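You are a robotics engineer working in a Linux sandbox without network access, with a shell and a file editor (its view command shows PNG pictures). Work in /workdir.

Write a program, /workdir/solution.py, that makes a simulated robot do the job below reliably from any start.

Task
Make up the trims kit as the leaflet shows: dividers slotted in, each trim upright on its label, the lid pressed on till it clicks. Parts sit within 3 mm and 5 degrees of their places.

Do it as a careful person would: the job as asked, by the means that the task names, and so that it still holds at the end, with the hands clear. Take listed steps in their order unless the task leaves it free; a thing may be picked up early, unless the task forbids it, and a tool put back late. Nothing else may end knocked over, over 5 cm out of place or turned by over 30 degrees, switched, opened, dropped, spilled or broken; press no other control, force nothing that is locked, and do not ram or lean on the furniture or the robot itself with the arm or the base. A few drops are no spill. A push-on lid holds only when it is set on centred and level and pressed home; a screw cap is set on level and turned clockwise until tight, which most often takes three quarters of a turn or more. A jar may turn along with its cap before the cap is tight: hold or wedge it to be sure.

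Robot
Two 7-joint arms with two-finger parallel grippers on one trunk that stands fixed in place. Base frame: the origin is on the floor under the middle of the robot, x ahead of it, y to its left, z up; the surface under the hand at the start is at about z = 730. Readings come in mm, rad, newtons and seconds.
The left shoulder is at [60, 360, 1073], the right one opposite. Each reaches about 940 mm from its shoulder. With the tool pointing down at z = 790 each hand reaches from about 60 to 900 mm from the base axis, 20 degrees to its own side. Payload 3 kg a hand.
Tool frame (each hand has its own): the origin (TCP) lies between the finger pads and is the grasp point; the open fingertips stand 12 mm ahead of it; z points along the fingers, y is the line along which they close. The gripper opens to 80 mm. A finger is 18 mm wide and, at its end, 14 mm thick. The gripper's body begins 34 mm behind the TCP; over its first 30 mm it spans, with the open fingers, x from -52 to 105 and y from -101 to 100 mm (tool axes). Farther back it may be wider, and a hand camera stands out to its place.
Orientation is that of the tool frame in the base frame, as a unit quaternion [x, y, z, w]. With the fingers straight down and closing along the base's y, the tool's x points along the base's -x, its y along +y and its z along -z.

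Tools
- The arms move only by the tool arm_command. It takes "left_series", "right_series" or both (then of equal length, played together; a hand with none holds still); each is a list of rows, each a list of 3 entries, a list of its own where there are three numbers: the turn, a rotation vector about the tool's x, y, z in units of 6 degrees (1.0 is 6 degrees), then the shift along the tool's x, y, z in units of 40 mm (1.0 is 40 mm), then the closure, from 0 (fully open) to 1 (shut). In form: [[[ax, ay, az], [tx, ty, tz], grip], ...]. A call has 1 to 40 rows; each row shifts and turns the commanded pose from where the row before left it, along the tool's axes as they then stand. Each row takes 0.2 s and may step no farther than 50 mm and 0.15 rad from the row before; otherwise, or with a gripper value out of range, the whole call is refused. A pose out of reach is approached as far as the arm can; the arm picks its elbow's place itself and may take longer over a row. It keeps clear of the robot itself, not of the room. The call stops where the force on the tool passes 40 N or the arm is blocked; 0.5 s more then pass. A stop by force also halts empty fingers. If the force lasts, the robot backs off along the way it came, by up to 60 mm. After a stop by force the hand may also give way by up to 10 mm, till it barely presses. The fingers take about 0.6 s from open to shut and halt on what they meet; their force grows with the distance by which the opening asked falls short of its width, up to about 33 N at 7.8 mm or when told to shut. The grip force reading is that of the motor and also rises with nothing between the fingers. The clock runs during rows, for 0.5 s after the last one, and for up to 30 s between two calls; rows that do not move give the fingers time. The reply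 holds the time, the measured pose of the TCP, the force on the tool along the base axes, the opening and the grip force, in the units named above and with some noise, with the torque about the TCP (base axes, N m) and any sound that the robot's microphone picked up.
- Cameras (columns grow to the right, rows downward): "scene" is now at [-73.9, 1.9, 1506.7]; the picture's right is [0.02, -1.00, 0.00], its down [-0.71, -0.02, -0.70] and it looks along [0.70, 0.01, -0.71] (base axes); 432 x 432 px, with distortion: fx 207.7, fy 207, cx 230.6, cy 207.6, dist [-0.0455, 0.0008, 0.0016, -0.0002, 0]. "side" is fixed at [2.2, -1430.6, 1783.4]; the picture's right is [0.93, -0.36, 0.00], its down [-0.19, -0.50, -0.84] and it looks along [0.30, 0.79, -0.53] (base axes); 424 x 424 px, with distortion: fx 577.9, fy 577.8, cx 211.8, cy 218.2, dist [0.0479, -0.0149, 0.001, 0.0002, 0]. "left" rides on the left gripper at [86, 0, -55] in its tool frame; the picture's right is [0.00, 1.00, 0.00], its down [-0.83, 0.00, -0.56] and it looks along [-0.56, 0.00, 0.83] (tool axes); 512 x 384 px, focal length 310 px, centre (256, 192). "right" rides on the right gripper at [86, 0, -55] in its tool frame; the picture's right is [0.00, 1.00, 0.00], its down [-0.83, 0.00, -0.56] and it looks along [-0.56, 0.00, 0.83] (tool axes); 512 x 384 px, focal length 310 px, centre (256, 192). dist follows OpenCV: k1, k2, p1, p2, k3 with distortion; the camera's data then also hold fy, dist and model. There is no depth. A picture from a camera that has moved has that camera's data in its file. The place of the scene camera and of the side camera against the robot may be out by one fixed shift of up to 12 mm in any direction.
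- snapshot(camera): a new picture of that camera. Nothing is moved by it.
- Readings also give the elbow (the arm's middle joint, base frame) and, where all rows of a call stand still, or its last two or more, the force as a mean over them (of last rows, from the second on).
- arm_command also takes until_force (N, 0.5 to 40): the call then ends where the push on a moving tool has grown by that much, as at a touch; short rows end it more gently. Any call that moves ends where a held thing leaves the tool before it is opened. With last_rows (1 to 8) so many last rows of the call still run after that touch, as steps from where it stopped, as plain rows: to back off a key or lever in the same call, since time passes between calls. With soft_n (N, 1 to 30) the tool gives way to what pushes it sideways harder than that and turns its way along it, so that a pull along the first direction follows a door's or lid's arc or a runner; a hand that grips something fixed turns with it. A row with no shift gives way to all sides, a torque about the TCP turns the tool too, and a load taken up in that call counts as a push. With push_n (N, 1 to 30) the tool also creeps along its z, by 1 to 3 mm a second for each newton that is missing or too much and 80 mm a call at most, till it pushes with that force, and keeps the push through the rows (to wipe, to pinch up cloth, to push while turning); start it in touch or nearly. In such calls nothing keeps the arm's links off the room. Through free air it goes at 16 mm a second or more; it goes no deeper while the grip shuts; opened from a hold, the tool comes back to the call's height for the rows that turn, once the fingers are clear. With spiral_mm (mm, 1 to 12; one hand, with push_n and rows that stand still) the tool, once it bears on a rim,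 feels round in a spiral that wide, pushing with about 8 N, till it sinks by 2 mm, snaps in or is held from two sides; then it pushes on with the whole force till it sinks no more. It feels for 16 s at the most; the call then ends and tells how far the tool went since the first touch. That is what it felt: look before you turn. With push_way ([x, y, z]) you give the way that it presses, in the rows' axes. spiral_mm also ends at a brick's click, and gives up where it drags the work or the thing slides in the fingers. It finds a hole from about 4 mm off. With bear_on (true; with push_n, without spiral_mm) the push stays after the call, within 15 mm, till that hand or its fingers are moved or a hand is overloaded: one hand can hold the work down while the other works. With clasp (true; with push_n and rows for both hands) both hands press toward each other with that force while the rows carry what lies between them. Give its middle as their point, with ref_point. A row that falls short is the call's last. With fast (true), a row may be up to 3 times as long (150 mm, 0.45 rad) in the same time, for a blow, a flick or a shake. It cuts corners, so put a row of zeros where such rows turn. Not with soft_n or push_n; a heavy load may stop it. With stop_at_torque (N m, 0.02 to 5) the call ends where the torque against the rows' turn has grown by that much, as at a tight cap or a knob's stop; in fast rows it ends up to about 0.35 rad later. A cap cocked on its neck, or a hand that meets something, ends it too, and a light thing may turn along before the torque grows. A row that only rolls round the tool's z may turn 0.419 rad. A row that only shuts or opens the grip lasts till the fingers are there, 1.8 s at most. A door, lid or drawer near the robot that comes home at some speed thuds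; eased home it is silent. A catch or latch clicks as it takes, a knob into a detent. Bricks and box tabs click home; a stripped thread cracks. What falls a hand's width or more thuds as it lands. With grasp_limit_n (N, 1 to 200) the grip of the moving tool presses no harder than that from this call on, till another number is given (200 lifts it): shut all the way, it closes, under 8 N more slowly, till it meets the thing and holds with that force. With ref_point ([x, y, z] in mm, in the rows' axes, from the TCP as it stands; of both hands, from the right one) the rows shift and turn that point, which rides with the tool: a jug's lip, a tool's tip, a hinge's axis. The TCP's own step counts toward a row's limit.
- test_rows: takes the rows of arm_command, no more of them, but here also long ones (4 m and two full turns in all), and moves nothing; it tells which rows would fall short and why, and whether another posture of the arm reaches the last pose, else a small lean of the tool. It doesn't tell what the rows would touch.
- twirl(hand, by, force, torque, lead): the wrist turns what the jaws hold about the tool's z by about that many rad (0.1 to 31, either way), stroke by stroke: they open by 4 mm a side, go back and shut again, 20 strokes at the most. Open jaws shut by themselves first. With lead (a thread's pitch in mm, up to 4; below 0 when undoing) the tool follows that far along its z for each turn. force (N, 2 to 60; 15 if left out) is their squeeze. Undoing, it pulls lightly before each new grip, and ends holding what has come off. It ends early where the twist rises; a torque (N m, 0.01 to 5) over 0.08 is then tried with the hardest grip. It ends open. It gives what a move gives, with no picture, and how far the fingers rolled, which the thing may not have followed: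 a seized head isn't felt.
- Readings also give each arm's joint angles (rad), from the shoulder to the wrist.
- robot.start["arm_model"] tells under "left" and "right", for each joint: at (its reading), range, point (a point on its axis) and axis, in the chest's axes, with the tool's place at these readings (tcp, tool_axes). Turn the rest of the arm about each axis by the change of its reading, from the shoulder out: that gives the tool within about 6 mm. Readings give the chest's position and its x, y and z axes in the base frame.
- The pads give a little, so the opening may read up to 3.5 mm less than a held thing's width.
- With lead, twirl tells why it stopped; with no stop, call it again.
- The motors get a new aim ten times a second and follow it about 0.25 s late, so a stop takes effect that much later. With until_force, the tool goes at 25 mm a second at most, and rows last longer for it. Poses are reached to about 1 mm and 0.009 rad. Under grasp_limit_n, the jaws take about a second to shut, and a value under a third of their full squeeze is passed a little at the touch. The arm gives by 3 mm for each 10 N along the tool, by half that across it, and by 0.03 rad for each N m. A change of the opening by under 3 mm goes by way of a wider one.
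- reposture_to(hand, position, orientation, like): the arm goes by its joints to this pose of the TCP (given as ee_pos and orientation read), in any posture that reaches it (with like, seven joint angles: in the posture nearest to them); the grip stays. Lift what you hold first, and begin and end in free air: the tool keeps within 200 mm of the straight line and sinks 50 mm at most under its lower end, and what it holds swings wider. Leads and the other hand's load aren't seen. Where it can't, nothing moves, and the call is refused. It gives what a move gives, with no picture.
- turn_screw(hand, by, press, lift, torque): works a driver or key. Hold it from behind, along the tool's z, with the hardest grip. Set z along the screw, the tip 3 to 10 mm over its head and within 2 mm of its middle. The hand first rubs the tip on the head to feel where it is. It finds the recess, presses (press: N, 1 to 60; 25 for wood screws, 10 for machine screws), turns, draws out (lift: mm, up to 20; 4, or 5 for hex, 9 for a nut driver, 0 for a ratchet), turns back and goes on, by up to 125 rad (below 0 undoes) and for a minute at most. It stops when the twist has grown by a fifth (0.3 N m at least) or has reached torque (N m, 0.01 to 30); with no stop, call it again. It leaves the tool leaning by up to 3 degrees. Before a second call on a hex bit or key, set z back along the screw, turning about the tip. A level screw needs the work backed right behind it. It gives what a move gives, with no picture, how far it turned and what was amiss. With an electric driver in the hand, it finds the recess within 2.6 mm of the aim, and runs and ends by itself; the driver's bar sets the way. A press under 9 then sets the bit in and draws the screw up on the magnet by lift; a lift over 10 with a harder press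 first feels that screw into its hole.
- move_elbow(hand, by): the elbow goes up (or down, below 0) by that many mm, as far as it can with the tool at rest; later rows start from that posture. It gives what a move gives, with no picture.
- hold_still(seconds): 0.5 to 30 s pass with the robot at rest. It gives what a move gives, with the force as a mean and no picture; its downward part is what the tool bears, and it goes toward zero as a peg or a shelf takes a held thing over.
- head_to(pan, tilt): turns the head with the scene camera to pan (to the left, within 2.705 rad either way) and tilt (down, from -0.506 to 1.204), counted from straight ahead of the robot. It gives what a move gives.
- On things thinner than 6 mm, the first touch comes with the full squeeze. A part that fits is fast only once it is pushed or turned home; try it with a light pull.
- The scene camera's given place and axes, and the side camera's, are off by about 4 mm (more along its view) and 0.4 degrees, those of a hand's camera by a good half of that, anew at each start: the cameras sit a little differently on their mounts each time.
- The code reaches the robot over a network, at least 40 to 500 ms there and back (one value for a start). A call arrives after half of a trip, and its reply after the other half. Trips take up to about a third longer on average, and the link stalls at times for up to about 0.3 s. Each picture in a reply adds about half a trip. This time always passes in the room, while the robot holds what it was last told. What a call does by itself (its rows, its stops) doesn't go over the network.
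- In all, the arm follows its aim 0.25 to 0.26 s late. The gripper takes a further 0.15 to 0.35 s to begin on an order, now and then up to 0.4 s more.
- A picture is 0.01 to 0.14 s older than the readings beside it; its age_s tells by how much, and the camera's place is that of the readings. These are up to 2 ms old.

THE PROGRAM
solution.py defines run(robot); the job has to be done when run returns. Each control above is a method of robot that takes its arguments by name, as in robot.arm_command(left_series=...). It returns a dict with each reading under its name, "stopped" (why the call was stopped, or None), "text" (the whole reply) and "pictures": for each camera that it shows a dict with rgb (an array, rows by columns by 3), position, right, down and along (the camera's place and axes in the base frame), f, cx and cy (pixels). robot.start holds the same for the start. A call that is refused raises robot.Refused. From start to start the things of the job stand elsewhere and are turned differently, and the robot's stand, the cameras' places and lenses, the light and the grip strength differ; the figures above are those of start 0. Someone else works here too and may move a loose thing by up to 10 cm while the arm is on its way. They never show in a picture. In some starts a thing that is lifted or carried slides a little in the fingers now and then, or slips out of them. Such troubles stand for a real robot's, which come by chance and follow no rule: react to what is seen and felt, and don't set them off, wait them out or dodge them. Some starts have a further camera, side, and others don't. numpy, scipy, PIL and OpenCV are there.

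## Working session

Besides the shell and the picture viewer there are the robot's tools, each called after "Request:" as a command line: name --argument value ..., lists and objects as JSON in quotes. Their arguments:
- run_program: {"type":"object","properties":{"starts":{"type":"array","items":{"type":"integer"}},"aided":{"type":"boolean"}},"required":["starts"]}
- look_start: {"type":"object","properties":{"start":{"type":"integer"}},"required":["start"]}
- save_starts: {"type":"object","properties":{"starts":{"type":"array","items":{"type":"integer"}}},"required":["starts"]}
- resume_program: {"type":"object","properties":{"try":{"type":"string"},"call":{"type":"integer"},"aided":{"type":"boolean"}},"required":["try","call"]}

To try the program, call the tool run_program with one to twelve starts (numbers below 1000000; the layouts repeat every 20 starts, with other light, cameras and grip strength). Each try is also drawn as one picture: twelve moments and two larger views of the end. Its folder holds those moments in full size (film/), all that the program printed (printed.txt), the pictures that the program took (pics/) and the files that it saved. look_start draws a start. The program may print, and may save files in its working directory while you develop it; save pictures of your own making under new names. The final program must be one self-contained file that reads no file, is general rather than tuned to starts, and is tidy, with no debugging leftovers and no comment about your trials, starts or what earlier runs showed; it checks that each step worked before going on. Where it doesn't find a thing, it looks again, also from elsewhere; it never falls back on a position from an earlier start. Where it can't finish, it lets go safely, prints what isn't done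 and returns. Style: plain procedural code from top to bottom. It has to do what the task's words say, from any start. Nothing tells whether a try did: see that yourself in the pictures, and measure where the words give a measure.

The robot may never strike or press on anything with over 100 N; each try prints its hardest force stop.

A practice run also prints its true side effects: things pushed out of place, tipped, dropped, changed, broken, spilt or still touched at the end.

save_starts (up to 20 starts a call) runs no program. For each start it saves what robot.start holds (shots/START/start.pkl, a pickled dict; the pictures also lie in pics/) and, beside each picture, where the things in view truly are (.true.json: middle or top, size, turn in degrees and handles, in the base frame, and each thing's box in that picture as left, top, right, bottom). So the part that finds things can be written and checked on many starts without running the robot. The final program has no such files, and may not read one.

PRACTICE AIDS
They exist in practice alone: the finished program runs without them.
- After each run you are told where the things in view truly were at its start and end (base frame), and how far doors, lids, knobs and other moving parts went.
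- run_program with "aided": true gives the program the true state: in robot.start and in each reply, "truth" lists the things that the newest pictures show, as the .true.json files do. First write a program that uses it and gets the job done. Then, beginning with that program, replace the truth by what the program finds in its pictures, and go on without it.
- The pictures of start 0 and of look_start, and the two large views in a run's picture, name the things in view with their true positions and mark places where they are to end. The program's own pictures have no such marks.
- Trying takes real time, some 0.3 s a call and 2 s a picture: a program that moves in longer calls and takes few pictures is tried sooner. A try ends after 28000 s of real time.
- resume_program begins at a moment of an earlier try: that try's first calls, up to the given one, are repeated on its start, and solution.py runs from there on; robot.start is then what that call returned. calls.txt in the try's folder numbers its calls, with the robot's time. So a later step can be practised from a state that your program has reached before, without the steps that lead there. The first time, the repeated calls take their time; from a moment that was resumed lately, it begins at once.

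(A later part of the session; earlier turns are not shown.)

```bash
cd /workdir; cat src/5_handling.py
```

```text
# ---------------------------------------------------------------- picking up and putting down

HOVER = 55.0
# A grasp may span a thing's height, feel on for what it lies on, and lead straight to the case or to the other hand.
USUAL = dict(endwise=False, sink=0.0, direct=False, to_hand_over=False)


def nearest_hand(thing):
    return "left" if thing.p is not None and thing.p[1] > 0 else "right"


def best_plan(job, options, hands, obstacles):
    """The cheapest option that a hand can reach, from a hover behind it, without touching anything; a place that has failed costs more."""
    if not options:
        return None
    places, turns, gaps, sinks, cost = (np.array([getattr(option, key) for option in options]) for key in ("p", "R", "gap", "sink", "cost"))
    sunk = places + sinks[:, None] / 2 * turns[..., 2]
    cost = cost + sum(120 * (np.linalg.norm((places - miss)[:, :2], axis=1) < 11) for miss in job.misses)
    reach = np.array([[hand in option.hands for option in options] & within_reach(hand, places, turns)
                      & within_reach(hand, places - HOVER * turns[..., 2], turns) for hand in hands])
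    room = np.zeros(len(options))
    for gap in np.unique(gaps):
        some = np.flatnonzero((gaps == gap) & reach.any(axis=0))
        room[some] = np.minimum(clearance(obstacles, np.concatenate(finger_blocks(gap, pitch=8.0)), places[some], turns[some]),
                                clearance(obstacles, BODY, sunk[some], turns[some]))
    cost = np.array([cost - 2 * room.clip(0, 14) + 0.06 * degrees_between(turns, tool(job, hand)[1]) + 12 * (hand != job.busy)
                     + 4 * np.abs(twist(hand, places, turns)) + 15 * ~within_reach(hand, places, turns, 20) for hand in hands])
    cost[~(reach & (room > 2))] = np.inf
    for _ in range(12):
        h, i = np.unravel_index(cost.argmin(), cost.shape)
        if np.isinf(cost[h, i]):
            break
        if arm_can(job, hands[h], [(places[i] - HOVER * turns[i][:, 2], turns[i]), (places[i], turns[i])]):
            options[i].hand = hands[h]
            return options[i]
        cost[h, (degrees_between(turns, turns[i]) < 12) & (np.linalg.norm(places - places[i], axis=1) < 70)] = np.inf
    return None


def option(p, R, gap, cost=0.0, hands=HANDS, **more):
    return SimpleNamespace(p=p, R=R, gap=gap, cost=cost, hands=hands, **{**USUAL, **more})


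def hover_over(job, thing, grasps):
    """Choose a grasp and hover behind it until a fresh look finds the thing where that grasp expects it; None if there is no grasp."""
    last = None
    for _ in range(7):
        if thing.lost or thing.p is None:
            find_again(job, nearest_hand(thing), thing)
            last = None
        plan = best_plan(job, grasps(job, thing), HANDS, standing_about(job, thing))
        if not plan:
            return None
        if last and last.hand == plan.hand and np.linalg.norm(plan.p - last.p) < 14 and degrees_between(plan.R, last.R) < 20:
            return plan
        travel(job, plan.hand, plan.p - HOVER * plan.R[:, 2], plan.R)
        set_gap(job, plan.hand, plan.gap)
        thing.lost = not recognise(job, thing, [look(job, plan.hand, thing)])
        last = plan
    raise Mishap(f"the {thing.name} could not be pinned down")


def close_on(job, thing, plan):
    """From the hover, close the fingers on the thing; the result tells how it sits in the hand."""
    hand, back = plan.hand, -HOVER * plan.R[:, 2]
    width = 2 * thing.half[2] if plan.endwise else thing.width
    set_gap(job, hand, plan.gap)
    glide(job, hand, plan.p + 0.65 * back, plan.R)
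    if not steer(job, hand, plan.p, plan.R, until_force=4) and np.linalg.norm(tool(job, hand)[0] - plan.p) > 2.5:
        job.misses.append(plan.p)
        shift(job, hand, back)
        raise Mishap(f"the fingers met something on the way to the {thing.name}")
    if plan.sink:
        shift(job, hand, plan.sink * plan.R[:, 2], 1.5, until_force=3)
    set_gap(job, hand, 0)
    if not max(0.5 * width, width - 4.5) < gap_of(job, hand) < width + 2:
        job.misses.append(plan.p)
        set_gap(job, hand, plan.gap)
        shift(job, hand, back)
        raise Mishap(f"the fingers did not close on the {thing.name}")
    p, R = tool(job, hand)
    held = R.T @ thing.R
    if not plan.endwise:
        held = turned(Y, np.degrees(np.arctan2(-held[0, 2], -held[2, 2]))) @ DOWN @ turned(Z, 180 * (held[1, 1] < 0))
    return SimpleNamespace(hand=hand, thing=thing, p=R.T @ (thing.p - p) * (1, 0, 1), R=held, width=width, plan=plan)


def grasp(job, thing, plan):
    job.load = close_on(job, thing, plan)
    shift(job, plan.hand, 12 * Z, 4.0)


def feel_load(job, view):
    """Measure from the picture how a trim really sits between the fingers."""
    load = job.load
    if not load.thing.shape.turned:
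        return
    p, R = view.tool
    views = [prepare(job, view, load.thing)]
    fits = [polish(views, load.thing.shape, (p + R @ load.p, R @ load.R), (1.5 * loose, 0.3, 1.5 * loose, 0, 2.5 * loose, 0), R,
                   (3, 3, 2, 2, 2, 2) + (1,) * 7) for loose in (0.4, 1.5, 3.5)]
    fit = max(fits, key=lambda one: one.merit + 0.08 * (one is fits[0]))
    seen_p, seen_R = R.T @ (fit.p - p), R.T @ fit.R
    if fit.edges > 0.3 and (np.linalg.norm(seen_p - load.p) > 2.5 or degrees_between(seen_R, load.R) > 3):
        load.p, load.R = seen_p, seen_R


def let_go(job, gap):
    """Ease off any push, open the fingers, note where the thing is left and draw back along the tool."""
    load, job.load = job.load, None
    p, R = tool(job, load.hand)
    load.thing.p, load.thing.R = p + R @ load.p, R @ load.R
    push = job.reply[load.hand + "_force"][2]
    if push > 8:
        shift(job, load.hand, 0.25 * push * Z, 3.0, until_force=40)
    set_gap(job, load.hand, gap)
    start = tool(job, load.hand)
    clear, hover = ((start[0] - far * R[:, 2], R) for far in (21, HOVER))
    play(job, {load.hand: line(load.hand, start, clear, 6.0) + line(load.hand, clear, hover, 20.0)})


def put_back(job):
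    """Set the load down where it was taken from."""
    plan = job.load.plan
    travel(job, plan.hand, plan.p + 45 * Z, plan.R)
    glide(job, plan.hand, plan.p - 3 * Z, plan.R, 5.0, until_force=6)
    let_go(job, plan.gap)


def free_spots(job, hands):
    """Bare places on the table within easy reach of one of these hands, each with what speaks against it."""
    spots = np.array([(x, y, TABLE + 10) for x in range(370, 700, 30) for y in range(-390, 421, 30)])
    room = np.min([distance_to(other, spots) for other in standing_about(job)], axis=0)
    easy = np.any([np.linalg.norm((spots - shoulder(hand))[:, :2], axis=1) < 680 for hand in hands], axis=0)
    cost = 0.1 * np.linalg.norm(spots - job.case.p, axis=1) + 0.03 * np.linalg.norm(spots - tool(job, job.load.hand)[0], axis=1) - room.clip(0, 90)
    ranked = [(spots[i], cost[i]) for i in np.argsort(cost) if easy[i] and room[i] > 35]
    return [(spot, cost) for spot, cost in ranked[:70] if min(wood_share(job.survey, spot, radius) for radius in (15, 45)) > 0.75]


def set_down(job, ways, takers):
    """Put the load on a free spot in one of those ways, so that one of the takers can take it up afresh."""
    hand, thing = job.load.hand, job.load.thing
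    shift(job, hand, 40 * Z)
    feel_load(job, photograph(job, hand))
    spots = [one for one in free_spots(job, takers) if within_reach(hand, one[0], attitude(easy_yaw(hand, one[0])), 30)]
    for _ in range(4):
        plan = best_plan(job, ways(job, thing, spots[:12]), [hand], standing_about(job))
        if not plan:
            break
        travel(job, hand, plan.p + 60 * Z, plan.R)
        view = photograph(job, hand)
        feel_load(job, view)
        if wood_share([prepare(job, view)], plan.spot, 28 if thing.shape.turned else 65) > 0.7:
            glide(job, hand, plan.p + 12 * Z, plan.R)
            glide(job, hand, plan.p - 5 * Z, plan.R, 2.5, until_force=2.5)
            return let_go(job, plan.gap)
        spots = [one for one in spots if np.linalg.norm(one[0] - plan.spot) > 70]
    put_back(job)
    raise Mishap(f"there is no room to set the {thing.name} down")


def hover_over_case(job, tool_poses):
    """Carry the load over the case until a fresh look finds the case unmoved; then the tool pose to aim for."""
    load = job.load
    for _ in range(5):
        poses = [pose for pose in tool_poses() if within_reach(load.hand, *pose)]
        if not poses:
            put_back(job)
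            raise Mishap("the case has got out of reach")
        p, R = min(poses, key=lambda pose: abs(twist(load.hand, *pose) - 0.5 * twist(load.hand, *tool(job, load.hand))))
        lowest = (hand_points(gap_of(job, load.hand), load) @ R[2]).min()
        travel(job, load.hand, np.r_[p[:2], RIM + 12 - lowest], R)
        view = photograph(job, load.hand)
        feel_load(job, view)
        if not recognise(job, job.case, [prepare(job, view)]):
            find_again(job, load.hand, job.case)
            continue
        aim = min(tool_poses(), key=lambda pose: degrees_between(pose[1], R))
        if np.linalg.norm((aim[0] - p)[:2]) < 10 and degrees_between(aim[1], R) < 5:
            return aim
    raise Mishap("the case could not be pinned down")


def poses_to_set(job, x, y, z, yaw):
    """The two tool poses that put the load level at that place of the case, either way round."""
    turns = [job.case.R @ turned(Z, yaw + half_turn) @ job.load.R.T for half_turn in (0, 180)]
    return [(in_case(job, x, y, z) - R @ job.load.p, R) for R in turns]


def feel_for_seat(job):
    """Bear down lightly with the load and circle until it drops in."""
    hand = job.load.hand
    p, R = tool(job, hand)
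    play(job, {hand: [(p, R)] * 2}, push_n=9, spiral_mm=8, push_way=(R.T @ -Z).tolist())


def fingertips_onto(job, hand, top, force, yaws=(0, 90, 180, 270)):
    """Bring the shut fingers straight down on a point until they push with that force; the height where they stop."""
    turns = [job.case.R @ turned(Z, yaw) @ DOWN for yaw in yaws]
    R = min(turns, key=lambda R: degrees_between(R, tool(job, hand)[1]) + 360 * ~within_reach(hand, top + TIP * Z, R))
    travel(job, hand, np.r_[top[:2], RIM + HOVER], R)
    set_gap(job, hand, 0)
    steer(job, hand, np.r_[top[:2], max(top[2], DIVIDER_TOP) + TIP + 9], R, until_force=5)
    glide(job, hand, top + (TIP - 8) * Z, R, 3.0, until_force=force)
    return tool(job, hand)[0][2] - TIP
```

```bash
cd /workdir; sed -n 1,290p src/6_job.py
```

```text
# ---------------------------------------------------------------- the case

def case_in_reach(job, offset, spare):
    """Whether, with the case shifted so, some hand reaches every cell, and the hand by the rack every slot."""
    def reaches(hand, x, y, spare):
        p = in_case(job, x, y, DIVIDER_TOP) + offset
        return within_reach(hand, p, attitude(easy_yaw(hand, p)), spare)

    return (all(reaches(nearest_hand(job.lid), x, y, spare) for x in SLOTS for y in (-15, 15))
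            and all(any(reaches(hand, x, y, spare) for hand in HANDS) for x in CELL_X for y in (-CELL_Y, CELL_Y)))


def rim_grasps(job, case):
    places = [(x, y, 0) for x in (-91, -30, 30, 91) for y in (-67.5, 67.5)] + [(x, y, 90) for x in (-123.5, 123.5) for y in (-33, 33)]
    return [option(in_case(job, x, y, RIM + TIP - 5.5), case.R @ turned(Z, yaw + half_turn) @ DOWN, 18.0, np.hypot(x, y) / 8)
            for x, y, yaw in places for half_turn in (0, 180)]


def slide_case(job, clear_of=None):
    """Slide the case by its rim, the shortest free way, to where all of it is in reach and it is well clear of that thing."""
    case = job.case
    plan = hover_over(job, case, rim_grasps)

    def far_enough(offset):
        return (case_in_reach(job, offset, 18) and within_reach(plan.hand, plan.p + offset, plan.R)
                and (not clear_of or distance_to(case, clear_of.p - offset) > distance_to(case, clear_of.p) + 35))

    offset = plan and free_shift(case.p + block(-125, 125, -69, 69, -22, -10, 10) @ case.R.T, standing_about(job, case), 8, far_enough)
    if offset is None:
        raise Mishap("there is no free way to slide the case")
    if glide(job, plan.hand, plan.p, plan.R, 5.0, until_force=4):
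        set_gap(job, plan.hand, 0)
        if gap_of(job, plan.hand) > 1.5:
            shift(job, plan.hand, offset, 5.0, until_force=9)
            case.p = case.p + (tool(job, plan.hand)[0] - plan.p) * (1, 1, 0)
    set_gap(job, plan.hand, plan.gap)
    shift(job, plan.hand, HOVER * Z)
    if not recognise(job, case, [look(job, plan.hand)]):
        find_again(job, plan.hand, case)
    if not case_in_reach(job, np.zeros(3), 4):
        raise Mishap("the case did not come along")


def pick_up(job, thing, grasps):
    """Take the thing, having first slid the case if that is partly out of reach or stands in the hand's way."""
    if job.busy and elbow_swing(job, job.busy) > 1.4:
        park(job, job.busy)
    if not case_in_reach(job, np.zeros(3), 4):
        slide_case(job)
    for second_look in (False, True):
        plan = hover_over(job, thing, grasps)
        if plan:
            return grasp(job, thing, plan)
        if second_look and distance_to(job.case, thing.p) < 130:
            slide_case(job, thing)
        thing.lost = True
    raise Mishap(f"no hand can get at the {thing.name}")


# ---------------------------------------------------------------- the dividers

MEETING = np.array([540.0, 0.0, 900.0])


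def hands_for_slots(job):
    return [hand for hand in HANDS if within_reach(hand, job.case.p, attitude(easy_yaw(hand, job.case.p)))]


def divider_grasps(job, divider):
    """From above; a short one a little off its middle, so that the fingers miss the long one that it crosses."""
    turns = [divider.R @ turned(Z, half_turn) @ DOWN for half_turn in (0, 180)]
    along = 13.5 if divider.slot[1] else 0
    return [option(divider.p + 15 * Z + along * R[:, 0], R, gap, 18 - gap, hands_for_slots(job)) for R in turns for gap in (17.0, 11.0)]


def other_hand(hand):
    return HANDS[1 - HANDS.index(hand)]


def spans_across(divider, middle, R, roll, cost, givers):
    """Grasps of a dropped divider by its two long edges; one near an end leaves room for the other hand to take it."""
    p = middle - (TIP + 3.5 - 20 * abs(np.sin(roll))) * R[:, 2]
    along, options = np.linalg.norm(middle - divider.p), []
    for gap in 40 * np.cos(roll) + np.array([14, 8]):
        options.append(option(p, R, gap, cost + 200 + 0.3 * along - gap, endwise=True, sink=9.0))
        if 50 < along < 75 and abs(roll) < 0.2:
            options.append(option(p, R, gap, cost + 120 - gap, givers, endwise=True, sink=9.0, to_hand_over=True))
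    return options


def pinches_on(divider, middle, R, roll, cost, takers):
    """Grasps of a dropped divider by a long edge; one on the top edge, not too near an end, leads straight to the slot."""
    along, side, options = np.linalg.norm(middle - divider.p), -np.sign(R[:, 2] @ divider.R[:, 2]), []
    for out, gap in product((15, 22), (17.0, 11.0)):
        p = middle + side * 15 * divider.R[:, 2] - (out - 15) * R[:, 2]
        gap += (32.5 - out) * np.tan(abs(roll)) // 2 * 2
        options.append(option(p, R, gap, cost + 200 + 0.3 * along + 2 * out - gap))
        if side > 0 and along < 0.62 * divider.half[0]:
            options.append(option(p, R, gap, cost + 0.5 * along + 2 * out - gap, takers, direct=True))
    return options


def dropped_grasps(job, divider):
    """Grasps from all sides of a divider that lies anyhow."""
    takers, options = hands_for_slots(job), []
    places = np.r_[13.5, 26, np.arange(divider.half[0] - 13, 35, -13)]
    for quarter, half_turn, roll in product(range(4), (0, 180), range(-30, 31, 10)):
        R = divider.R @ turned(X, 90 * quarter) @ turned(Z, half_turn) @ DOWN @ turned(X, roll)
        grasps, hands = (spans_across, [other_hand(hand) for hand in takers]) if quarter % 2 else (pinches_on, takers)
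        for x in np.r_[places, -places] if R[2, 2] < -0.6 else ():
            options += grasps(divider, divider.p + x * divider.R[:, 0], R, np.radians(roll), abs(roll) + 0.3 * tilt_of(-R), hands)
    return options


def ways_to_lay_flat(job, divider, spots):
    """Tool poses that lay the held divider on a spot, or stand it there so aslant that it falls flat."""
    load = job.load
    points, options = hand_points(gap_of(job, load.hand), load), []
    for yaw in range(0, 360, 30):
        R = turned(Z, yaw) @ DOWN @ turned(X, 0 if load.plan.endwise else 26)
        span = np.outer(np.linspace(-1, 1, 9), R @ load.R[:, 0] * divider.half[0])
        for spot, cost in spots:
            room = min(distance_to(other, spot + span).min() for other in standing_about(job))
            if room > 40 and (spot + span)[:, 0].min() > 335:
                p = np.r_[(spot - R @ load.p)[:2], TABLE + 3 - (points @ R[2]).min()]
                options.append(option(p, R, load.width + 20, cost - min(room, 80), spot=spot))
    return options


def hand_over(job, divider):
    """Hold the spanned divider aslant in front of the robot, for the other hand to take it by its top edge."""
    giver, taker = job.load.hand, other_hand(job.load.hand)
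    turns = [turned(X, -45 * SIDE[taker]) @ turned(Z, half_turn) @ job.load.R.T for half_turn in (0, 180)]
    R = min(turns, key=lambda R: R[2, 2])
    travel(job, giver, MEETING - R @ job.load.p, R)
    p, R = tool(job, giver)
    divider.p, divider.R = p + R @ job.load.p, R @ job.load.R
    beyond = (divider.p - p) @ divider.R[:, 0]
    plan = option(divider.p + divider.R @ (np.sign(beyond) * max(80 - abs(beyond), 14), 0, 15), divider.R @ DOWN, 20.0, hand=taker)
    if abs(twist(taker, plan.p, plan.R)) > np.pi / 2:
        plan.R = plan.R @ turned(Z, 180)
    try:
        glide(job, taker, plan.p - 2 * HOVER * plan.R[:, 2], plan.R, 40.0)
        taken = close_on(job, divider, plan)
    except Mishap:
        glide(job, taker, PARKED[taker], DOWN, 40.0)
        raise
    spot, _ = (free_spots(job, [taker]) or [(job.load.plan.p, 0)])[0]
    taken.plan = option(spot + 25 * Z, attitude(easy_yaw(taker, spot)), plan.gap, hand=taker)
    let_go(job, 60)
    job.load = taken
    park(job, giver)
    job.busy = taker


def drag_clear(job, divider):
    """Drag a divider that lies flat, with the fingertips on its face, to where a hand can span it; False if there is no way."""
    others, (length, thickness, height) = in_parts(job), divider.half
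    level = attitude(np.arctan2(divider.R[1, 0], divider.R[0, 0]))
    spans = [np.r_[(divider.p + x * level[:, 0])[:2], TABLE + TIP] + hand_points(60) @ level.T for x in (-55, 55)]
    presses = [option(divider.p + x * divider.R[:, 0] + (TIP + 8) * Z, turned(Z, yaw) @ level, 0.0, abs(x) / 3, sink=10.0)
               for x in length * np.linspace(-0.7, 0.7, 7) for yaw in range(0, 360, 10)]
    plan = abs(divider.R[2, 1]) > 0.9 and best_plan(job, presses, HANDS, others)
    if not plan:
        return False

    def roomy(offset):
        return (offset.any() and within_reach(plan.hand, plan.p + offset, plan.R) and (divider.p + offset)[0] > 330 + length
                and any(all(distance_to(other, span + offset).min() > 8 for other in others) for span in spans))

    face = divider.p + block(-length, length, 0, 0, -height, height, 10) @ divider.R.T + thickness * Z
    in_the_way = [other for other in others if other.name != "board" or face[:, 2].max() < BOARD]
    offset = free_shift(np.r_[face, plan.p - 6 * Z + BODY @ plan.R.T], in_the_way, 1, roomy)
    if offset is None:
        return False
    travel(job, plan.hand, plan.p + HOVER * Z, plan.R)
    set_gap(job, plan.hand, 0)
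    glide(job, plan.hand, plan.p - 12 * Z, plan.R, 4.0, until_force=3)
    p, R = tool(job, plan.hand)
    play(job, {plan.hand: [(p, R)] * 3 + line(plan.hand, (p, R), (p + offset, R), 7.0)}, push_n=5)
    divider.p = divider.p + tool(job, plan.hand)[0] - p
    shift(job, plan.hand, HOVER * Z)
    return True


def retrieve(job, divider):
    """One move with a dropped divider; True once a hand holds it by its top edge, or it has fallen into its slot."""
    find_dropped(job, divider)
    seat, slot = seat_of(job, divider)
    if np.linalg.norm(divider.p - seat) < 8 and abs(divider.R[:, 1] @ slot[:, 1]) > 0.995 and divider.R[2, 2] > 0:
        return True
    plan = best_plan(job, dropped_grasps(job, divider), HANDS, in_parts(job))
    if not plan:
        from_case = distance_to(job.case, divider.p)
        if from_case > 8 and drag_clear(job, divider):
            return False
        if 8 < from_case < 130:
            slide_case(job, divider)
            return False
        raise Mishap(f"no hand can get at the {divider.name}")
    travel(job, plan.hand, plan.p - HOVER * plan.R[:, 2], plan.R)
    grasp(job, divider, plan)
    if plan.to_hand_over:
        hand_over(job, divider)
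    elif not plan.direct:
        set_down(job, ways_to_lay_flat, [other_hand(hand) for hand in hands_for_slots(job)])
    return bool(job.load)


def enter_case(job, p, R):
    """Dip the divider's nearer end into the case, slide it up to its wall and level it; then both ends are in.

    If it meets something, how far it has pushed the case tells how it sits off in the fingers."""
    load, hand = job.load, job.load.hand
    half_length, slot = load.thing.half[0], (load.thing.slot[0], 0, RIM)
    along = R @ load.R[:, 0]
    along *= np.sign(along @ (shoulder(hand) - p))
    level = p + (RIM - 8 - CASE_FLOOR) * Z
    pivot = np.r_[(level + R @ load.p + half_length * along)[:2], RIM]
    tip = rotation(np.cross(Z, along) * 11 / half_length)
    dipped, push, play_in_slot = pivot + tip @ (level - pivot), 0.4 + half_length / 60, 1.1

    def gets_to(place, turn, force):
        return any(glide(job, hand, place, turn, 3.0, until_force=force) for _ in range(2))

    glide(job, hand, dipped - 5 * along + 20 * Z, tip @ R)
    near_end_in = gets_to(dipped - 5 * along, tip @ R, 3)
    if (near_end_in and gets_to(dipped + (push + play_in_slot) * along, tip @ R, 12)
            and gets_to(level + (push - 0.3) * along, R, 3)):
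        return p + push * along
    shift(job, hand, 30 * Z, 8.0)
    before = in_case(job, *slot)
    recognise(job, job.case, [look(job, hand)])
    pushed = (in_case(job, *slot) - before) @ along
    off = 5 if not near_end_in else min(pushed - push, 8) if pushed > 0.8 else -4
    load.p = load.p + off * along @ R
    raise Mishap(f"the {load.thing.name} caught on the case")


def slot_divider(job, divider):
    """Lower the divider into its slot by feel. One that sticks part way is pressed down, since it would lift the case."""
    x, yaw = divider.slot
    if not job.load and not divider.home:
        if not divider.lost:
            pick_up(job, divider, divider_grasps)
        elif not retrieve(job, divider):
            return False
    seated = False
    if job.load:
        hand = job.load.hand
        p, R = hover_over_case(job, lambda: poses_to_set(job, x, 0, CASE_FLOOR + 20, yaw))
        p = enter_case(job, p, R)
        glide(job, hand, p - 6 * Z, R, 5.0, until_force=9)
        if tool(job, hand)[0][2] > p[2] + 12:
            feel_for_seat(job)
        seated = abs(tool(job, hand)[0][2] - p[2]) < 1.5
    divider.home, divider.lost = True, False
    job.case.shape = case_shape([one.slot for one in job.dividers if one.home])
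    if job.load:
        let_go(job, 12)
    if not seated:
        press_divider(job, divider)
    return True


def press_divider(job, divider):
    """Press a divider down near both ends and feel whether its top is then at the right height."""
    x, yaw = divider.slot
    hand = job.busy if job.busy in hands_for_slots(job) else nearest_hand(job.case)
    for _ in range(3):
        if not recognise(job, job.case, [look(job, hand)]):
            find_again(job, hand, job.case)
        heights = [fingertips_onto(job, hand, in_case(job, x + along * (yaw == 0), along * (yaw != 0), DIVIDER_TOP), 16, (yaw + 90, yaw - 90))
                   for along in (0.65 * divider.half[0], -0.65 * divider.half[0])]
        shift(job, hand, 45 * Z)
        proud = np.abs(np.array(heights) - DIVIDER_TOP).max()
        if proud < 1.5:
            return
    if proud > 3:
        job.faults.append(f"the {divider.name} is not right down in its slot")


# ---------------------------------------------------------------- the trims

# The fingers fit a cell only at this angle to its sides, and only down to this height round the widest trims.
CELL_ANGLE = 39.5
LOWEST_TIP = CASE_FLOOR + 28.5
```

```bash
cd /workdir; sed -n 290,545p src/6_job.py
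```

```text
def cell_of(job, trim, z):
    return in_case(job, CELL_X[trim.cell[0]], CELL_Y * trim.cell[1], z)


def cell_turns(job):
    return [job.case.R @ turned(Z, yaw + half_turn) @ DOWN for yaw in (CELL_ANGLE, -CELL_ANGLE) for half_turn in (0, 180)]


def lowest_tip(trim):
    return LOWEST_TIP - (17 - trim.half[0]) * 0.7


def hands_for_cell(job, trim):
    return [hand for hand in HANDS if any(within_reach(hand, cell_of(job, trim, DIVIDER_TOP), R) for R in cell_turns(job))]


def endwise_grasps(trim):
    """Grasps by the two ends, for a trim that lies alongside something."""
    heading = np.degrees(np.arctan2(trim.R[1, 2], trim.R[0, 2]))
    turns = [turned(Z, heading + quarter) @ DOWN @ turned(Y, slant) for quarter in (90, -90) for slant in range(-45, 46, 15)]
    return [option(trim.p - back * R[:, 2], R, 2 * trim.half[2] + spare, 300 + 0.4 * tilt_of(-R) + back - spare, endwise=True)
            for R in turns for back in (0, 4, 8, 12) for spare in (16, 9)]


def trim_grasps(job, trim):
    """Grasps by the top that can go straight into the cell, and deeper or slanted ones for a stop on the way."""
    radius, _, top = trim.half
    upright = tilt_of(trim.R) < 1
    placers = hands_for_cell(job, trim)
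    lap = max(6.5, CASE_FLOOR + 2 * top - lowest_tip(trim))
    axis = trim.R[:, 2]
    frame = turned(Z, 0 if upright else np.degrees(np.arctan2(axis[1], axis[0]))) @ turned(Y, tilt_of(trim.R))
    options = []
    for spin, size, side in product(turned(Z, np.arange(0, 360, 15.0)), (0, 10, 20, 30, 38, 45, 60, 75, 90, 105, 120, 135), (1, -1)):
        R = frame @ spin @ DOWN @ turned(Y, -side * size)
        if R[2, 2] > -0.6 or abs(R[2, 1]) > (0.4 if tilt_of(trim.R) < 60 else 0.1) or (size, side) == (0, -1):
            continue
        cost = 100 + 100 * (size > 45) + 0.4 * tilt_of(-R) + 0.4 * size + 40 * abs(R[2, 1])
        for gap, cramp in ((2 * radius + 18, 0), (2 * radius + 9, 14)):
            options += [option(trim.p + (top - 11) * axis - back * R[:, 2], R, gap, cost + cramp + back ** 2 / 5)
                        for back in range(0, 17 if upright and size < 40 else 9, 4)]
            if upright and size == 0:
                options.append(option(trim.p + (top - lap + TIP) * Z, R, gap, cramp, placers, direct=True))
    return options + (endwise_grasps(trim) if tilt_of(trim.R) > 75 else [])


def ways_to_set_down(job, trim, spots):
    """Tool poses that stand the held trim on a spot, or else lay it with its top toward the robot."""
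    load = job.load
    slant = 90 if load.plan.endwise else np.degrees(np.arctan2(-load.R[0, 2], -load.R[2, 2]))
    options = []
    for tilt, extra in ((0, 0), (4, 8), (8, 16), (12, 28), (16, 45), (90, 150)):
        pitch = slant - np.sign(slant) * tilt
        for yaw in range(0, 360, 30) if abs(pitch) < 52 and (tilt <= abs(slant) or tilt == 90) else ():
            R = turned(Z, yaw) @ DOWN @ turned(Y, -pitch)
            axis = R @ load.R[:, 2]
            height = TABLE + abs(axis[2]) * trim.half[2] + np.hypot(*axis[:2]) * trim.half[0]
            facing = 40 * axis[0] if tilt == 90 else 25 * -R[0, 2]
            options += [option(np.r_[spot[:2], height] - R @ load.p, R, load.width + 20, cost + extra + facing, spot=spot)
                        for spot, cost in spots]
    return options


def lower_into_cell(job, trim):
    """Stand the held trim on its label; False, with the trim still held, if it sits too badly in the fingers."""
    load, hand = job.load, job.load.hand
    p, R = hover_over_case(job, lambda: [(cell_of(job, trim, DIVIDER_TOP), R) for R in cell_turns(job)])
    foot = R @ (load.p - trim.half[2] * load.R[:, 2])
    height = max(CASE_FLOOR + 0.7 - foot[2], lowest_tip(trim) + TIP)
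    if tilt_of(R @ load.R) > 7 or np.linalg.norm(foot[:2]) > 4 or height + foot[2] > CASE_FLOOR + 11:
        return False
    leeway = 1.0 + 0.7 * (17 - trim.half[0])
    p = np.r_[p[:2] - foot[:2] * min(1.0, leeway / np.linalg.norm(foot[:2])), height]
    steer(job, hand, np.r_[p[:2], max(height, RIM + TIP) + 4], R, until_force=3)
    steer(job, hand, p, R, until_force=3)
    if tool(job, hand)[0][2] + foot[2] > CASE_FLOOR + 12:
        shift(job, hand, 45 * Z, 8.0)
        raise Mishap(f"the {trim.name} met something on the way into its cell")
    trim.home = True
    let_go(job, max(gap_of(job, hand) + 3.3, 2 * trim.half[0] + 1.2 + leeway))
    return True


def off_label(job, trim, views, clearly=0.4):
    """How far the trim stands from the middle of its label, or None if it isn't seen upright in its cell."""
    middle = cell_of(job, trim, CASE_FLOOR + trim.half[2])
    if match(views, trim.in_cell, middle[None], np.eye(3)[None], 0)[2][0] < 0.3:
        return None
    fit = max((polish(views, trim.in_cell, (middle, np.eye(3)), (loose, loose, 0, 0, 0, 0)) for loose in (1.5, 6, 9)),
              key=lambda one: one.merit)
    return fit.p - middle if fit.edges > clearly and fit.tones > 0.15 else None


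def hand_for_cell(job, trim):
    placers = hands_for_cell(job, trim) or [nearest_hand(job.case)]
    return job.busy if job.busy in placers else placers[0]


def look_into_cell(job, trim, wrist=None):
    """Views of the trim's cell: from where the hand is, if it is just above, or with the wrist turned by that much."""
    hand = hand_for_cell(job, trim)
    if wrist is None and np.linalg.norm(tool(job, hand)[0] - cell_of(job, trim, RIM + 45)) < 30:
        views = [look(job, hand)]
    else:
        views = look_at(job, hand, cell_of(job, trim, DIVIDER_TOP), 170, wrist or 0)
    if recognise(job, job.case, views):
        return views
    find_again(job, hand, job.case)
    return []


def centre_on_label(job, trim):
    """Check the trim from above and, while it is off the middle of its label, slide it with a fingertip."""
    off = np.zeros(3)
    for wrist in (0, 0, 90, -90, 45, -45):
        off = off_label(job, trim, look_into_cell(job, trim, wrist if off is None else None))
        if off is not None and np.linalg.norm(off) < 1.7:
            return True
        if off is not None:
            hand = hand_for_cell(job, trim)
            fingertips_onto(job, hand, cell_of(job, trim, CASE_FLOOR + 2 * trim.half[2]) + off, 2)
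            p, R = tool(job, hand)
            play(job, {hand: [(p, R)] * 3 + line(hand, (p, R), (p - off, R), 0.6) + [(p - off, R)] * 2}, push_n=2.5)
            shift(job, hand, (RIM + 45 - p[2]) * Z, 8.0)
    return False


def place_trim(job, trim):
    """One move with the trim: into its cell if it can go straight there, else to a better place."""
    if trim.lost and off_label(job, trim, look_into_cell(job, trim, 0), 0.52) is not None:
        trim.lost, trim.home = False, True
    if not trim.home:
        if not job.load:
            pick_up(job, trim, trim_grasps)
        if not (job.load.plan.direct and lower_into_cell(job, trim)):
            set_down(job, ways_to_set_down, hands_for_cell(job, trim))
            return False
    centre_on_label(job, trim)
    return True


def check_trims(job, case):
    """Look over the filled case, and closely at any trim that seems to be off its label."""
    hand = nearest_hand(case)
    views = look_at(job, hand, case.p, 230, slant=10)
    if not recognise(job, case, views):
        find_again(job, hand, case)
        return False
    offs = [off_label(job, trim, views) for trim in job.trims]
    for trim, off in zip(job.trims, offs):
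        if (off is None or np.linalg.norm(off) > 2) and not centre_on_label(job, trim):
            job.faults.append(f"the {trim.name} does not stand squarely on its label")
    return True


# ---------------------------------------------------------------- the lid

def lid_grasps(job, lid):
    """Across the handle, leaning no more than the reach calls for."""
    options = []
    for half_turn in (0, 180):
        for pitch in range(-28, 29, 4):
            for roll in range(-18, 19, 3):
                R = lid.R @ turned(Z, half_turn) @ DOWN @ turned(Y, pitch) @ turned(X, roll)
                rise = 11.5 + 9 * abs(np.sin(np.radians(pitch))) + 28 * abs(np.sin(np.radians(roll)))
                options.append(option(lid.p + rise * lid.R[:, 2], R, 32.0, 2 * abs(pitch) + 5 * abs(roll)))
    return options


def press_lid_on(job, lid):
    """Set the lid on the rim and press it till it clicks; while it doesn't, lift it and try a little to one side."""
    if lid.home:
        return True
    if not job.load:
        pick_up(job, lid, lid_grasps)
    hand = job.load.hand
    for x, y in ((0, 0), (4, 0), (-4, 0), (0, 2.5), (0, -2.5), (8, 0), (-8, 0)):
        p, R = hover_over_case(job, lambda: poses_to_set(job, x, y, RIM - 6 + lid.half[2], 0))
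        job.clicked = False
        if steer(job, hand, p + 13 * Z, R, until_force=6):
            glide(job, hand, p - 8 * Z, R, 2.0, until_force=6)
        for force in (28, 34):
            if not job.clicked:
                shift(job, hand, -16 * Z, 1.3, until_force=max(1.0, force - job.reply[hand + "_force"][2]))
        if job.clicked:
            lid.home = True
            let_go(job, 40)
            return True
        shift(job, hand, 15 * Z, 4.0)
    put_back(job)
    raise Mishap("the lid does not click on")


# ---------------------------------------------------------------- the whole job

def new_job(robot):
    job = SimpleNamespace(robot=robot, reply=robot.start, grip=dict.fromkeys(HANDS, 0.0), load=None, busy=None, wood={},
                          mount={hand: np.zeros(6) for hand in HANDS}, survey=[], misses=[], faults=[], clicked=False)
    job.case = new_thing("case", (125, 69, 26), case_shape([]), [(0, 26)], supports=(TABLE,), seeds=2000)
    job.leaflet, job.lid = leaflet_thing(), lid_thing()
    job.dividers = [divider_thing("long divider", 121, SLOTS, (0, 0))] + [divider_thing("short divider", 65, (), (x, 90)) for x in SLOTS]
    job.trims = [trim_thing(name, make, colour, (column, row)) for name, make, colour, column, row in KIT]
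    small = sorted(job.trims + [trim_thing(*spare, None) for spare in SPARES], key=lambda trim: -np.hypot(*TONES[trim.colour][2:]))
    job.boards = [board_thing(), board_thing()]
    job.things = [job.case, job.leaflet, job.lid, *job.dividers, *job.boards, *small]
    return job


def persist(job, step, thing):
    """Repeat a step until it says that it is done; False after too many mishaps, with the hand empty."""
    mishaps = 0
    for _ in range(16):
        try:
            if step(job, thing):
                return True
        except (Mishap, job.robot.Refused) as mishap:
            print(f"{mishap}; trying again")
            mishaps += 1
            if mishaps == 6:
                break
    if job.load:
        put_back(job)
    return False


def withdraw(job):
    """Let go of any load and take the hand well clear of the kit."""
    for _ in range(3):
        try:
            if job.load:
                put_back(job)
            if job.busy:
                park(job, job.busy)
        except (Mishap, job.robot.Refused) as mishap:
            print(f"While taking the hand clear: {mishap}")


def run(robot):
    job = new_job(robot)
    try:
        take_stock(job)
        if all(persist(job, slot_divider, divider) and not job.faults for divider in job.dividers):
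            left_over = [trim for trim in job.trims if not persist(job, place_trim, trim)]
            if all([persist(job, place_trim, trim) for trim in left_over]):
                persist(job, check_trims, job.case)
                persist(job, press_lid_on, job.lid)
    except (Mishap, robot.Refused) as mishap:
        print(f"Stopping: {mishap}")
    withdraw(job)
    job.faults += [f"the {thing.name} is not in place" for thing in job.dividers + job.trims + [job.lid] if not thing.home]
    print("Not done: " + "; ".join(job.faults) if job.faults else "The kit is made up and the lid has clicked on.")
```

```bash
cd /workdir; cat src/1_motion.py; cat src/z_dev.py
```

```text
"""Make up the trims kit: slot the dividers in, stand each trim on its label and press the lid on."""
from contextlib import suppress
from itertools import product
from types import SimpleNamespace

import cv2
import numpy as np
from scipy.optimize import least_squares
from scipy.spatial.transform import Rotation

cv2.setNumThreads(1)

# Lengths are in mm. A pose is a place and a 3 x 3 rotation, in the base frame unless said otherwise.
X, Y, Z = np.eye(3)
CHANCE = np.random.default_rng(0)
TABLE = 730.0
HANDS = ("left", "right")
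SIDE = {"left": 1, "right": -1}
TIP = 12.5
DOWN = np.diag([-1.0, 1.0, -1.0])
PARKED = {hand: np.array([420.0, 520.0 * SIDE[hand], 970.0]) for hand in HANDS}
PARKED_JOINTS = [-0.42, -0.3, 0.0, 2.6, 0.0, 0.85, -0.42]
CAMERA_PLACE = np.array([86.0, 0.0, -55.0])
CAMERA_AXES = np.array([[0, 1, 0], [-0.8262, 0, -0.5634], [-0.5634, 0, 0.8262]])


class Mishap(Exception):
    """A step went wrong; it may be tried again."""


# ---------------------------------------------------------------- moving the arms

def rotation(vector):
    return Rotation.from_rotvec(vector).as_matrix()


def rotvec(R):
    return Rotation.from_matrix(R).as_rotvec()


def turned(axis, degrees):
    return rotation(np.multiply.outer(np.radians(degrees), axis))


def degrees_between(R, other):
    return np.degrees(np.arccos(np.clip(((R * other).sum(axis=(-2, -1)) - 1) / 2, -1, 1)))


def attitude(yaw, lean=(0.0, 0.0)):
    """The tool pointing down, turned about the vertical and then leant about a level axis; in radians."""
    return rotation([lean[0], lean[1], 0]) @ rotation(yaw * Z) @ DOWN


def yaw_and_lean(R):
    up = -R[..., 2]
    lean = np.cross(Z, up) / np.sinc(np.arccos(up[..., 2:].clip(-1, 1)) / np.pi)
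    flat = rotation(-lean) @ R @ DOWN
    return np.arctan2(flat[..., 1, 0], flat[..., 0, 0]), lean[..., :2]


def shoulder(hand):
    return np.array([60.0, 360.0 * SIDE[hand], 1073.0])


def easy_yaw(hand, p):
    """The yaw that leaves the wrist in the middle of its travel."""
    out = p - shoulder(hand)
    return np.arctan2(out[..., 1], out[..., 0]) - SIDE[hand] * np.pi / 4


def twist(hand, p, R):
    return (yaw_and_lean(R)[0] - easy_yaw(hand, p) + np.pi) % (2 * np.pi) - np.pi


def within_reach(hand, p, R, spare=0.0):
    back = shoulder(hand) - p + 207 * R[..., 2]
    along = (back * R[..., 2]).sum(axis=-1)
    stretch = np.hypot(np.sqrt((back ** 2).sum(axis=-1) - along ** 2) - 88, along)
    return (stretch < 706 - spare) & (stretch > 240) & (np.abs(twist(hand, p, R)) < np.radians(146))


def tool(job, hand):
    return np.array(job.reply[hand + "_ee_pos"], float), Rotation.from_quat(job.reply[hand + "_orientation"]).as_matrix()


def gap_of(job, hand):
    return job.reply[hand + "_finger_gap"]


def line(hand, start, goal, step=35.0, turn=0.135):
    """Poses along a straight line, easing in and out, that turn the wrist the way that it has room to go."""
    (yaw0, lean0), (yaw1, lean1) = ((easy_yaw(hand, p) + twist(hand, p, R), yaw_and_lean(R)[1]) for p, R in (start, goal))
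    shift = goal[0] - start[0]
    count = int(max(np.linalg.norm(shift) / step, np.hypot(yaw1 - yaw0, 1.1 * np.linalg.norm(lean1 - lean0)) / turn)) + 1
    shares = np.r_[0.4, np.ones(count), 0.5, 0.15] if count > 2 else np.ones(count)
    return [(start[0] + s * shift, attitude(yaw0 + s * (yaw1 - yaw0), lean0 + s * (lean1 - lean0)))
            for s in np.cumsum(shares) / shares.sum()]


def rows_for(job, hand, poses):
    return [[(np.degrees(rotvec(R0.T @ R1)) / 6).tolist(), (R0.T @ (p1 - p0) / 40).tolist(), job.grip[hand]]
            for (p0, R0), (p1, R1) in zip([tool(job, hand)] + poses, poses)]


def play(job, paths, **options):
    """Run each hand along its poses. False if the options' feeling for a touch ended the move."""
    series = {hand: rows_for(job, hand, poses) for hand, poses in paths.items()}
    count = max(len(rows) for rows in series.values())
    for hand, rows in series.items():
        rows += [[[0, 0, 0], [0, 0, 0], job.grip[hand]]] * (count - len(rows))
    for first in range(0, count, 40):
        job.reply = job.robot.arm_command(**{hand + "_series": rows[first:first + 40] for hand, rows in series.items()}, **options)
        job.clicked |= any(word in job.reply["text"].partition("heard")[2] for word in ("snap", "click"))
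        check_load(job)
        if job.reply["stopped"] and options:
            return False
        if job.reply["stopped"]:
            raise Mishap(job.reply["stopped"])
    return True


def check_load(job):
    """Notice when the fingers have lost what they held; it is then looked for a little way back along the carry."""
    load = job.load
    if load and gap_of(job, load.hand) < 0.5 * load.width:
        job.load = None
        here = tool(job, load.hand)[0]
        back = (load.plan.p - here)[:2]
        load.thing.p = np.r_[here[:2] + back * 80 / max(80, np.linalg.norm(back)), TABLE + load.thing.half[2]]
        load.thing.lost = True
        with suppress(Mishap):
            set_gap(job, load.hand, load.width)
        raise Mishap(f"the {load.thing.name} slipped out of the fingers")


def glide(job, hand, p, R, step=25.0, **options):
    return play(job, {hand: line(hand, tool(job, hand), (p, R), step)}, **options)


def shift(job, hand, by, step=20.0, **options):
    p, R = tool(job, hand)
    return glide(job, hand, p + by, R, step, **options)


def steer(job, hand, p, R, **options):
    """Go to a near pose and take out what the arm is then still off by."""
    for _ in range(4):
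        here = tool(job, hand)
        if np.linalg.norm(p - here[0]) < 0.45 and degrees_between(R, here[1]) < 0.25:
            break
        if not glide(job, hand, p, R, 5.0 if options else 15.0, **options):
            return False
    return True


def set_gap(job, hand, gap):
    grip = float(np.clip(1 - gap / 80, 0, 1))
    if grip != job.grip[hand]:
        job.grip[hand] = grip
        play(job, {hand: [tool(job, hand)]})


def arm_can(job, hand, poses):
    """Ask the robot whether the hand can go through these poses from where it is."""
    take_turn(job, hand)
    path = [step for a, b in zip([tool(job, hand)] + poses, poses) for step in line(hand, a, b, 400.0, 1.2)]
    return "fall short" not in job.robot.test_rows(**{hand + "_series": rows_for(job, hand, path)})["text"]


# ================= development hooks
import pickle, time, os
np.set_printoptions(suppress=True, precision=1, linewidth=200)
_LIMIT = 1500; _T0 = time.time()
_D = SimpleNamespace(n=0, job=None, truth={}, depth=0, f=open('log.txt', 'w', buffering=1))
def _log(*a): print('%5.0f' % (_D.job.reply['t'] if _D.job else 0), ' ' * _D.depth, *a, file=_D.f)
def _true(name, p, R=None):
    key = {'case': 'trims case', 'lid': 'trims case lid', 'board': 'trims kit parts board'}.get(name, name)
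    c = [t for t in _D.truth.get('now', []) if (key == t['name'] or (name != 'case' and key in t['name']))]
    if not c or p is None: return ''
    t = min(c, key=lambda t: np.linalg.norm(p - t['centre']))
    if R is not None: return 'TRUE %s tilt %s' % (R.T @ (t['centre'] - p), t['tilt'])
    return 'ERR %s tilt %s yaw %s' % (p - t['centre'], t['tilt'], t['yaw'])
def _wrap(name, after=None, before=None):
    fn = globals()[name]
    def w(*a, **k):
        if before: before(*a, **k)
        _D.depth += bool(before)
        try: r = fn(*a, **k)
        finally: _D.depth -= bool(before)
        if after: after(r, *a, **k)
        return r
    globals()[name] = w
def _yaw(R): return np.degrees(np.arctan2(R[1, 0], R[0, 0]))
def _newjob(job, robot):
    _D.job = job
    class Spy:
        start = robot.start; Refused = robot.Refused
        def __getattr__(self, n):
            def call(**k):
                r = getattr(robot, n)(**k)
                if r.get('t', 0) > _LIMIT: raise RuntimeError('dev time limit')
                if n == 'snapshot': _D.truth['now'] = r.get('truth') or []; _D.truth.setdefault('all', []).extend(_D.truth['now'])
                if n == 'reposture_to': _log('REPOSTURE', k['hand'], r[k['hand'] + '_joint angles'], r['stopped'])
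                if n == 'test_rows' and 'fall short' in r['text']: _log('TEST', r['text'][:200])
                if n == 'arm_command':
                    x = [l for l in r['text'].split('\n') if not l.startswith(('left_', 'right_', 'chest', 'head', 't:')) and 'joints allow' not in l and 'stops so far' not in l and 'by as much as was asked' not in l]
                    if x: _log('REPLY', x)
                    if r['stopped']: h = 'left' if 'left_series' in k else 'right'; _log('stop', h, r[h + '_ee_pos'], r[h + '_force'], 'gap', r[h + '_finger_gap'])
                return r
            return call
    job.robot = Spy()
_wrap('new_job', _newjob)
def _photo(v, job, hand):
    _D.n += 1; v.n = _D.n
    L = job.load
    pickle.dump(dict(jpg=cv2.imencode('.png', v.rgb)[1], hand=hand, focal=v.focal, tool=v.tool, gap=v.gap, truth=_D.truth['now'], mount=job.mount, wood=dict(job.wood),
        load=L and (L.hand, L.thing.name, L.p, L.R), things=[(t.name, t.p, t.R, t.home) for t in job.things]), open('v%03d.pkl' % _D.n, 'wb'))
_wrap('photograph', _photo)
_F = {}
def _conv(r, job, views, thing, fit, *a): _F.setdefault(id(thing), []).append((-fit.quality, 'e%.2f t%.2f s%.2f%s' % (fit.edges, fit.tones, fit.share, '' if r else ' x')))
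_wrap('convincing', _conv)
def _rec(r, job, thing, views):
    if len(views) > 1: _D.truth['now'] = _D.truth['all'][:400]
    _log('see', thing.name, [v.n for v in views][:2], r, thing.p, '' if thing.p is None else 'tilt %.0f yaw %.1f' % (tilt_of(thing.R), _yaw(thing.R)), [x[1] for x in sorted(_F.pop(id(thing), []))[:2]], _true(thing.name, thing.p))
_wrap('recognise', _rec)
_wrap('calibrate', lambda r, job: _log('mount', {h: np.round(m, 2).tolist() for h, m in job.mount.items()}, job.case.p))
_wrap('best_plan', lambda r, job, o, *a, **k: _log('plan', len(o), r and (r.hand, r.p, 'lean %.0f gap %.0f cost %.0f' % (tilt_of(-r.R), r.gap, r.cost), 'direct' * r.direct, 'endwise' * r.endwise, 'onward' * r.to_hand_over)))
def _pitch(R): return np.degrees(np.arctan2(-R[0, 2], -R[2, 2]))
_wrap('grasp', lambda r, job, t, g: _log('held', t.name, 'ENDWISE' * g.endwise, gap_of(job, g.hand), job.load.p, 'pitch %.1f' % _pitch(job.load.R)))
_P = []
_wrap('polish', lambda r, *a, **k: (_P.append(r), _P.__delitem__(slice(0, -3))))
def _feel0(job, v): _D.was = job.load.p, job.load.R
def _feel(r, job, v):
    L = job.load; p, R = v.tool; tr = _true(L.thing.name, p + R @ _D.was[0], R)
    if not L.thing.shape.turned: return _log('inhand', v.n, tr)
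    f = max(_P, key=lambda one: one.merit + 0.08 * (one is _P[0]))
    _log('inhand', v.n, _D.was[0], 'pitch %.1f' % _pitch(_D.was[1]), 'SEEN', R.T @ (f.p - p) - _D.was[0], '%.1f m%.2f' % (_pitch(R.T @ f.R) - _pitch(_D.was[1]), f.merit), 'TAKEN' * (L.p is not _D.was[0]), 'gap', v.gap, tr)
_wrap('feel_load', _feel, _feel0)
_wrap('travel', lambda r, job, hand, p, R: (elbow_swing(job, hand) > 1.0 or np.linalg.norm(tool(job, hand)[0] - p) > 4) and _log('JOINTS', hand, job.reply[hand + '_joint angles'], 'short', tool(job, hand)[0] - p))
_wrap('let_go', None, lambda job, gap: _log('let go', tool(job, job.load.hand)[0], 'gap %.1f -> %.1f' % (gap_of(job, job.load.hand), gap), job.reply[job.load.hand + '_force']))
_wrap('off_label', lambda r, job, t, views, *a: _log('off', t.name, [v.n for v in views], r, _true(t.name, cell_of(job, t, CASE_FLOOR + t.half[2]) + (0 if r is None else r))))
_wrap('fingertips_onto', lambda r, job, hand, top, *f: _log('fingertips', top, '%.1f' % r))
for _n in ('retrieve', 'hand_over', 'slot_divider', 'place_trim', 'press_lid_on', 'find_again', 'set_down', 'put_back', 'check_trims', 'slide_case', 'feel_for_seat', 'drag_clear'):
    _wrap(_n, None, (lambda n: lambda job, *a: _log(n.upper(), *[getattr(x, 'name', '') for x in a], 'cpu %.0f wall %.0f' % (time.process_time(), time.time() - _T0)))(_n))
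_wrap('search_dropped', lambda f, views, d, *a: _log('dropped', [v.n for v in views][:3], a[1], f and (f.p, 'e%.2f t%.2f s%.2f tilt %.0f' % (f.edges, f.tones, f.share, tilt_of(f.R)), _true(d.name, f.p))))
_wrap('dropped_in', lambda f, job, views, d, *a: _log('dropped_in', f and (f.p, 'e%.2f t%.2f s%.2f tilt %.0f' % (f.edges, f.tones, f.share, tilt_of(f.R)), _true(d.name, f.p))))
_print = print
def print(*a, **k):
    if 'file' not in k: _log('PRINT', *a)
    _print(*a, **k)
def _result(r, job):
    T = job.robot.snapshot(camera='scene').get('truth') or []
    c = [t for t in T if t['name'] == 'trims case']
    if not c: return _log('RESULT no truth')
    cp = np.array(c[0]['centre']); out = []
    yaw = _yaw(job.case.R); yaw += np.clip((c[0]['yaw'] - yaw + 90) % 180 - 90 - np.clip((c[0]['yaw'] - yaw + 90) % 180 - 90, -0.5, 0.5), -90, 90)
    Rc = turned(Z, yaw)
    want = [(d.name, (d.slot[0], 0, 0)) for d in job.dividers] + [(t.name, (CELL_X[t.cell[0]], CELL_Y * t.cell[1], t.half[2] - 20)) for t in job.trims] + [('case lid', (0, 0, 33))]
    for name, w in want:
        e = min(((np.linalg.norm((t['centre'] - cp) @ Rc - w), t['tilt']) for t in T if name in t['name']), default=(99, 99))
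        out.append((round(float(e[0]), 1), e[1], name))
    _log('RESULT', 'OK' if all(e < 3 and t < 5 for e, t, _ in out) else 'BAD', sorted(out)[::-1][:3], 'tilt', max(o[1] for o in out))
_wrap('withdraw', _result)
```

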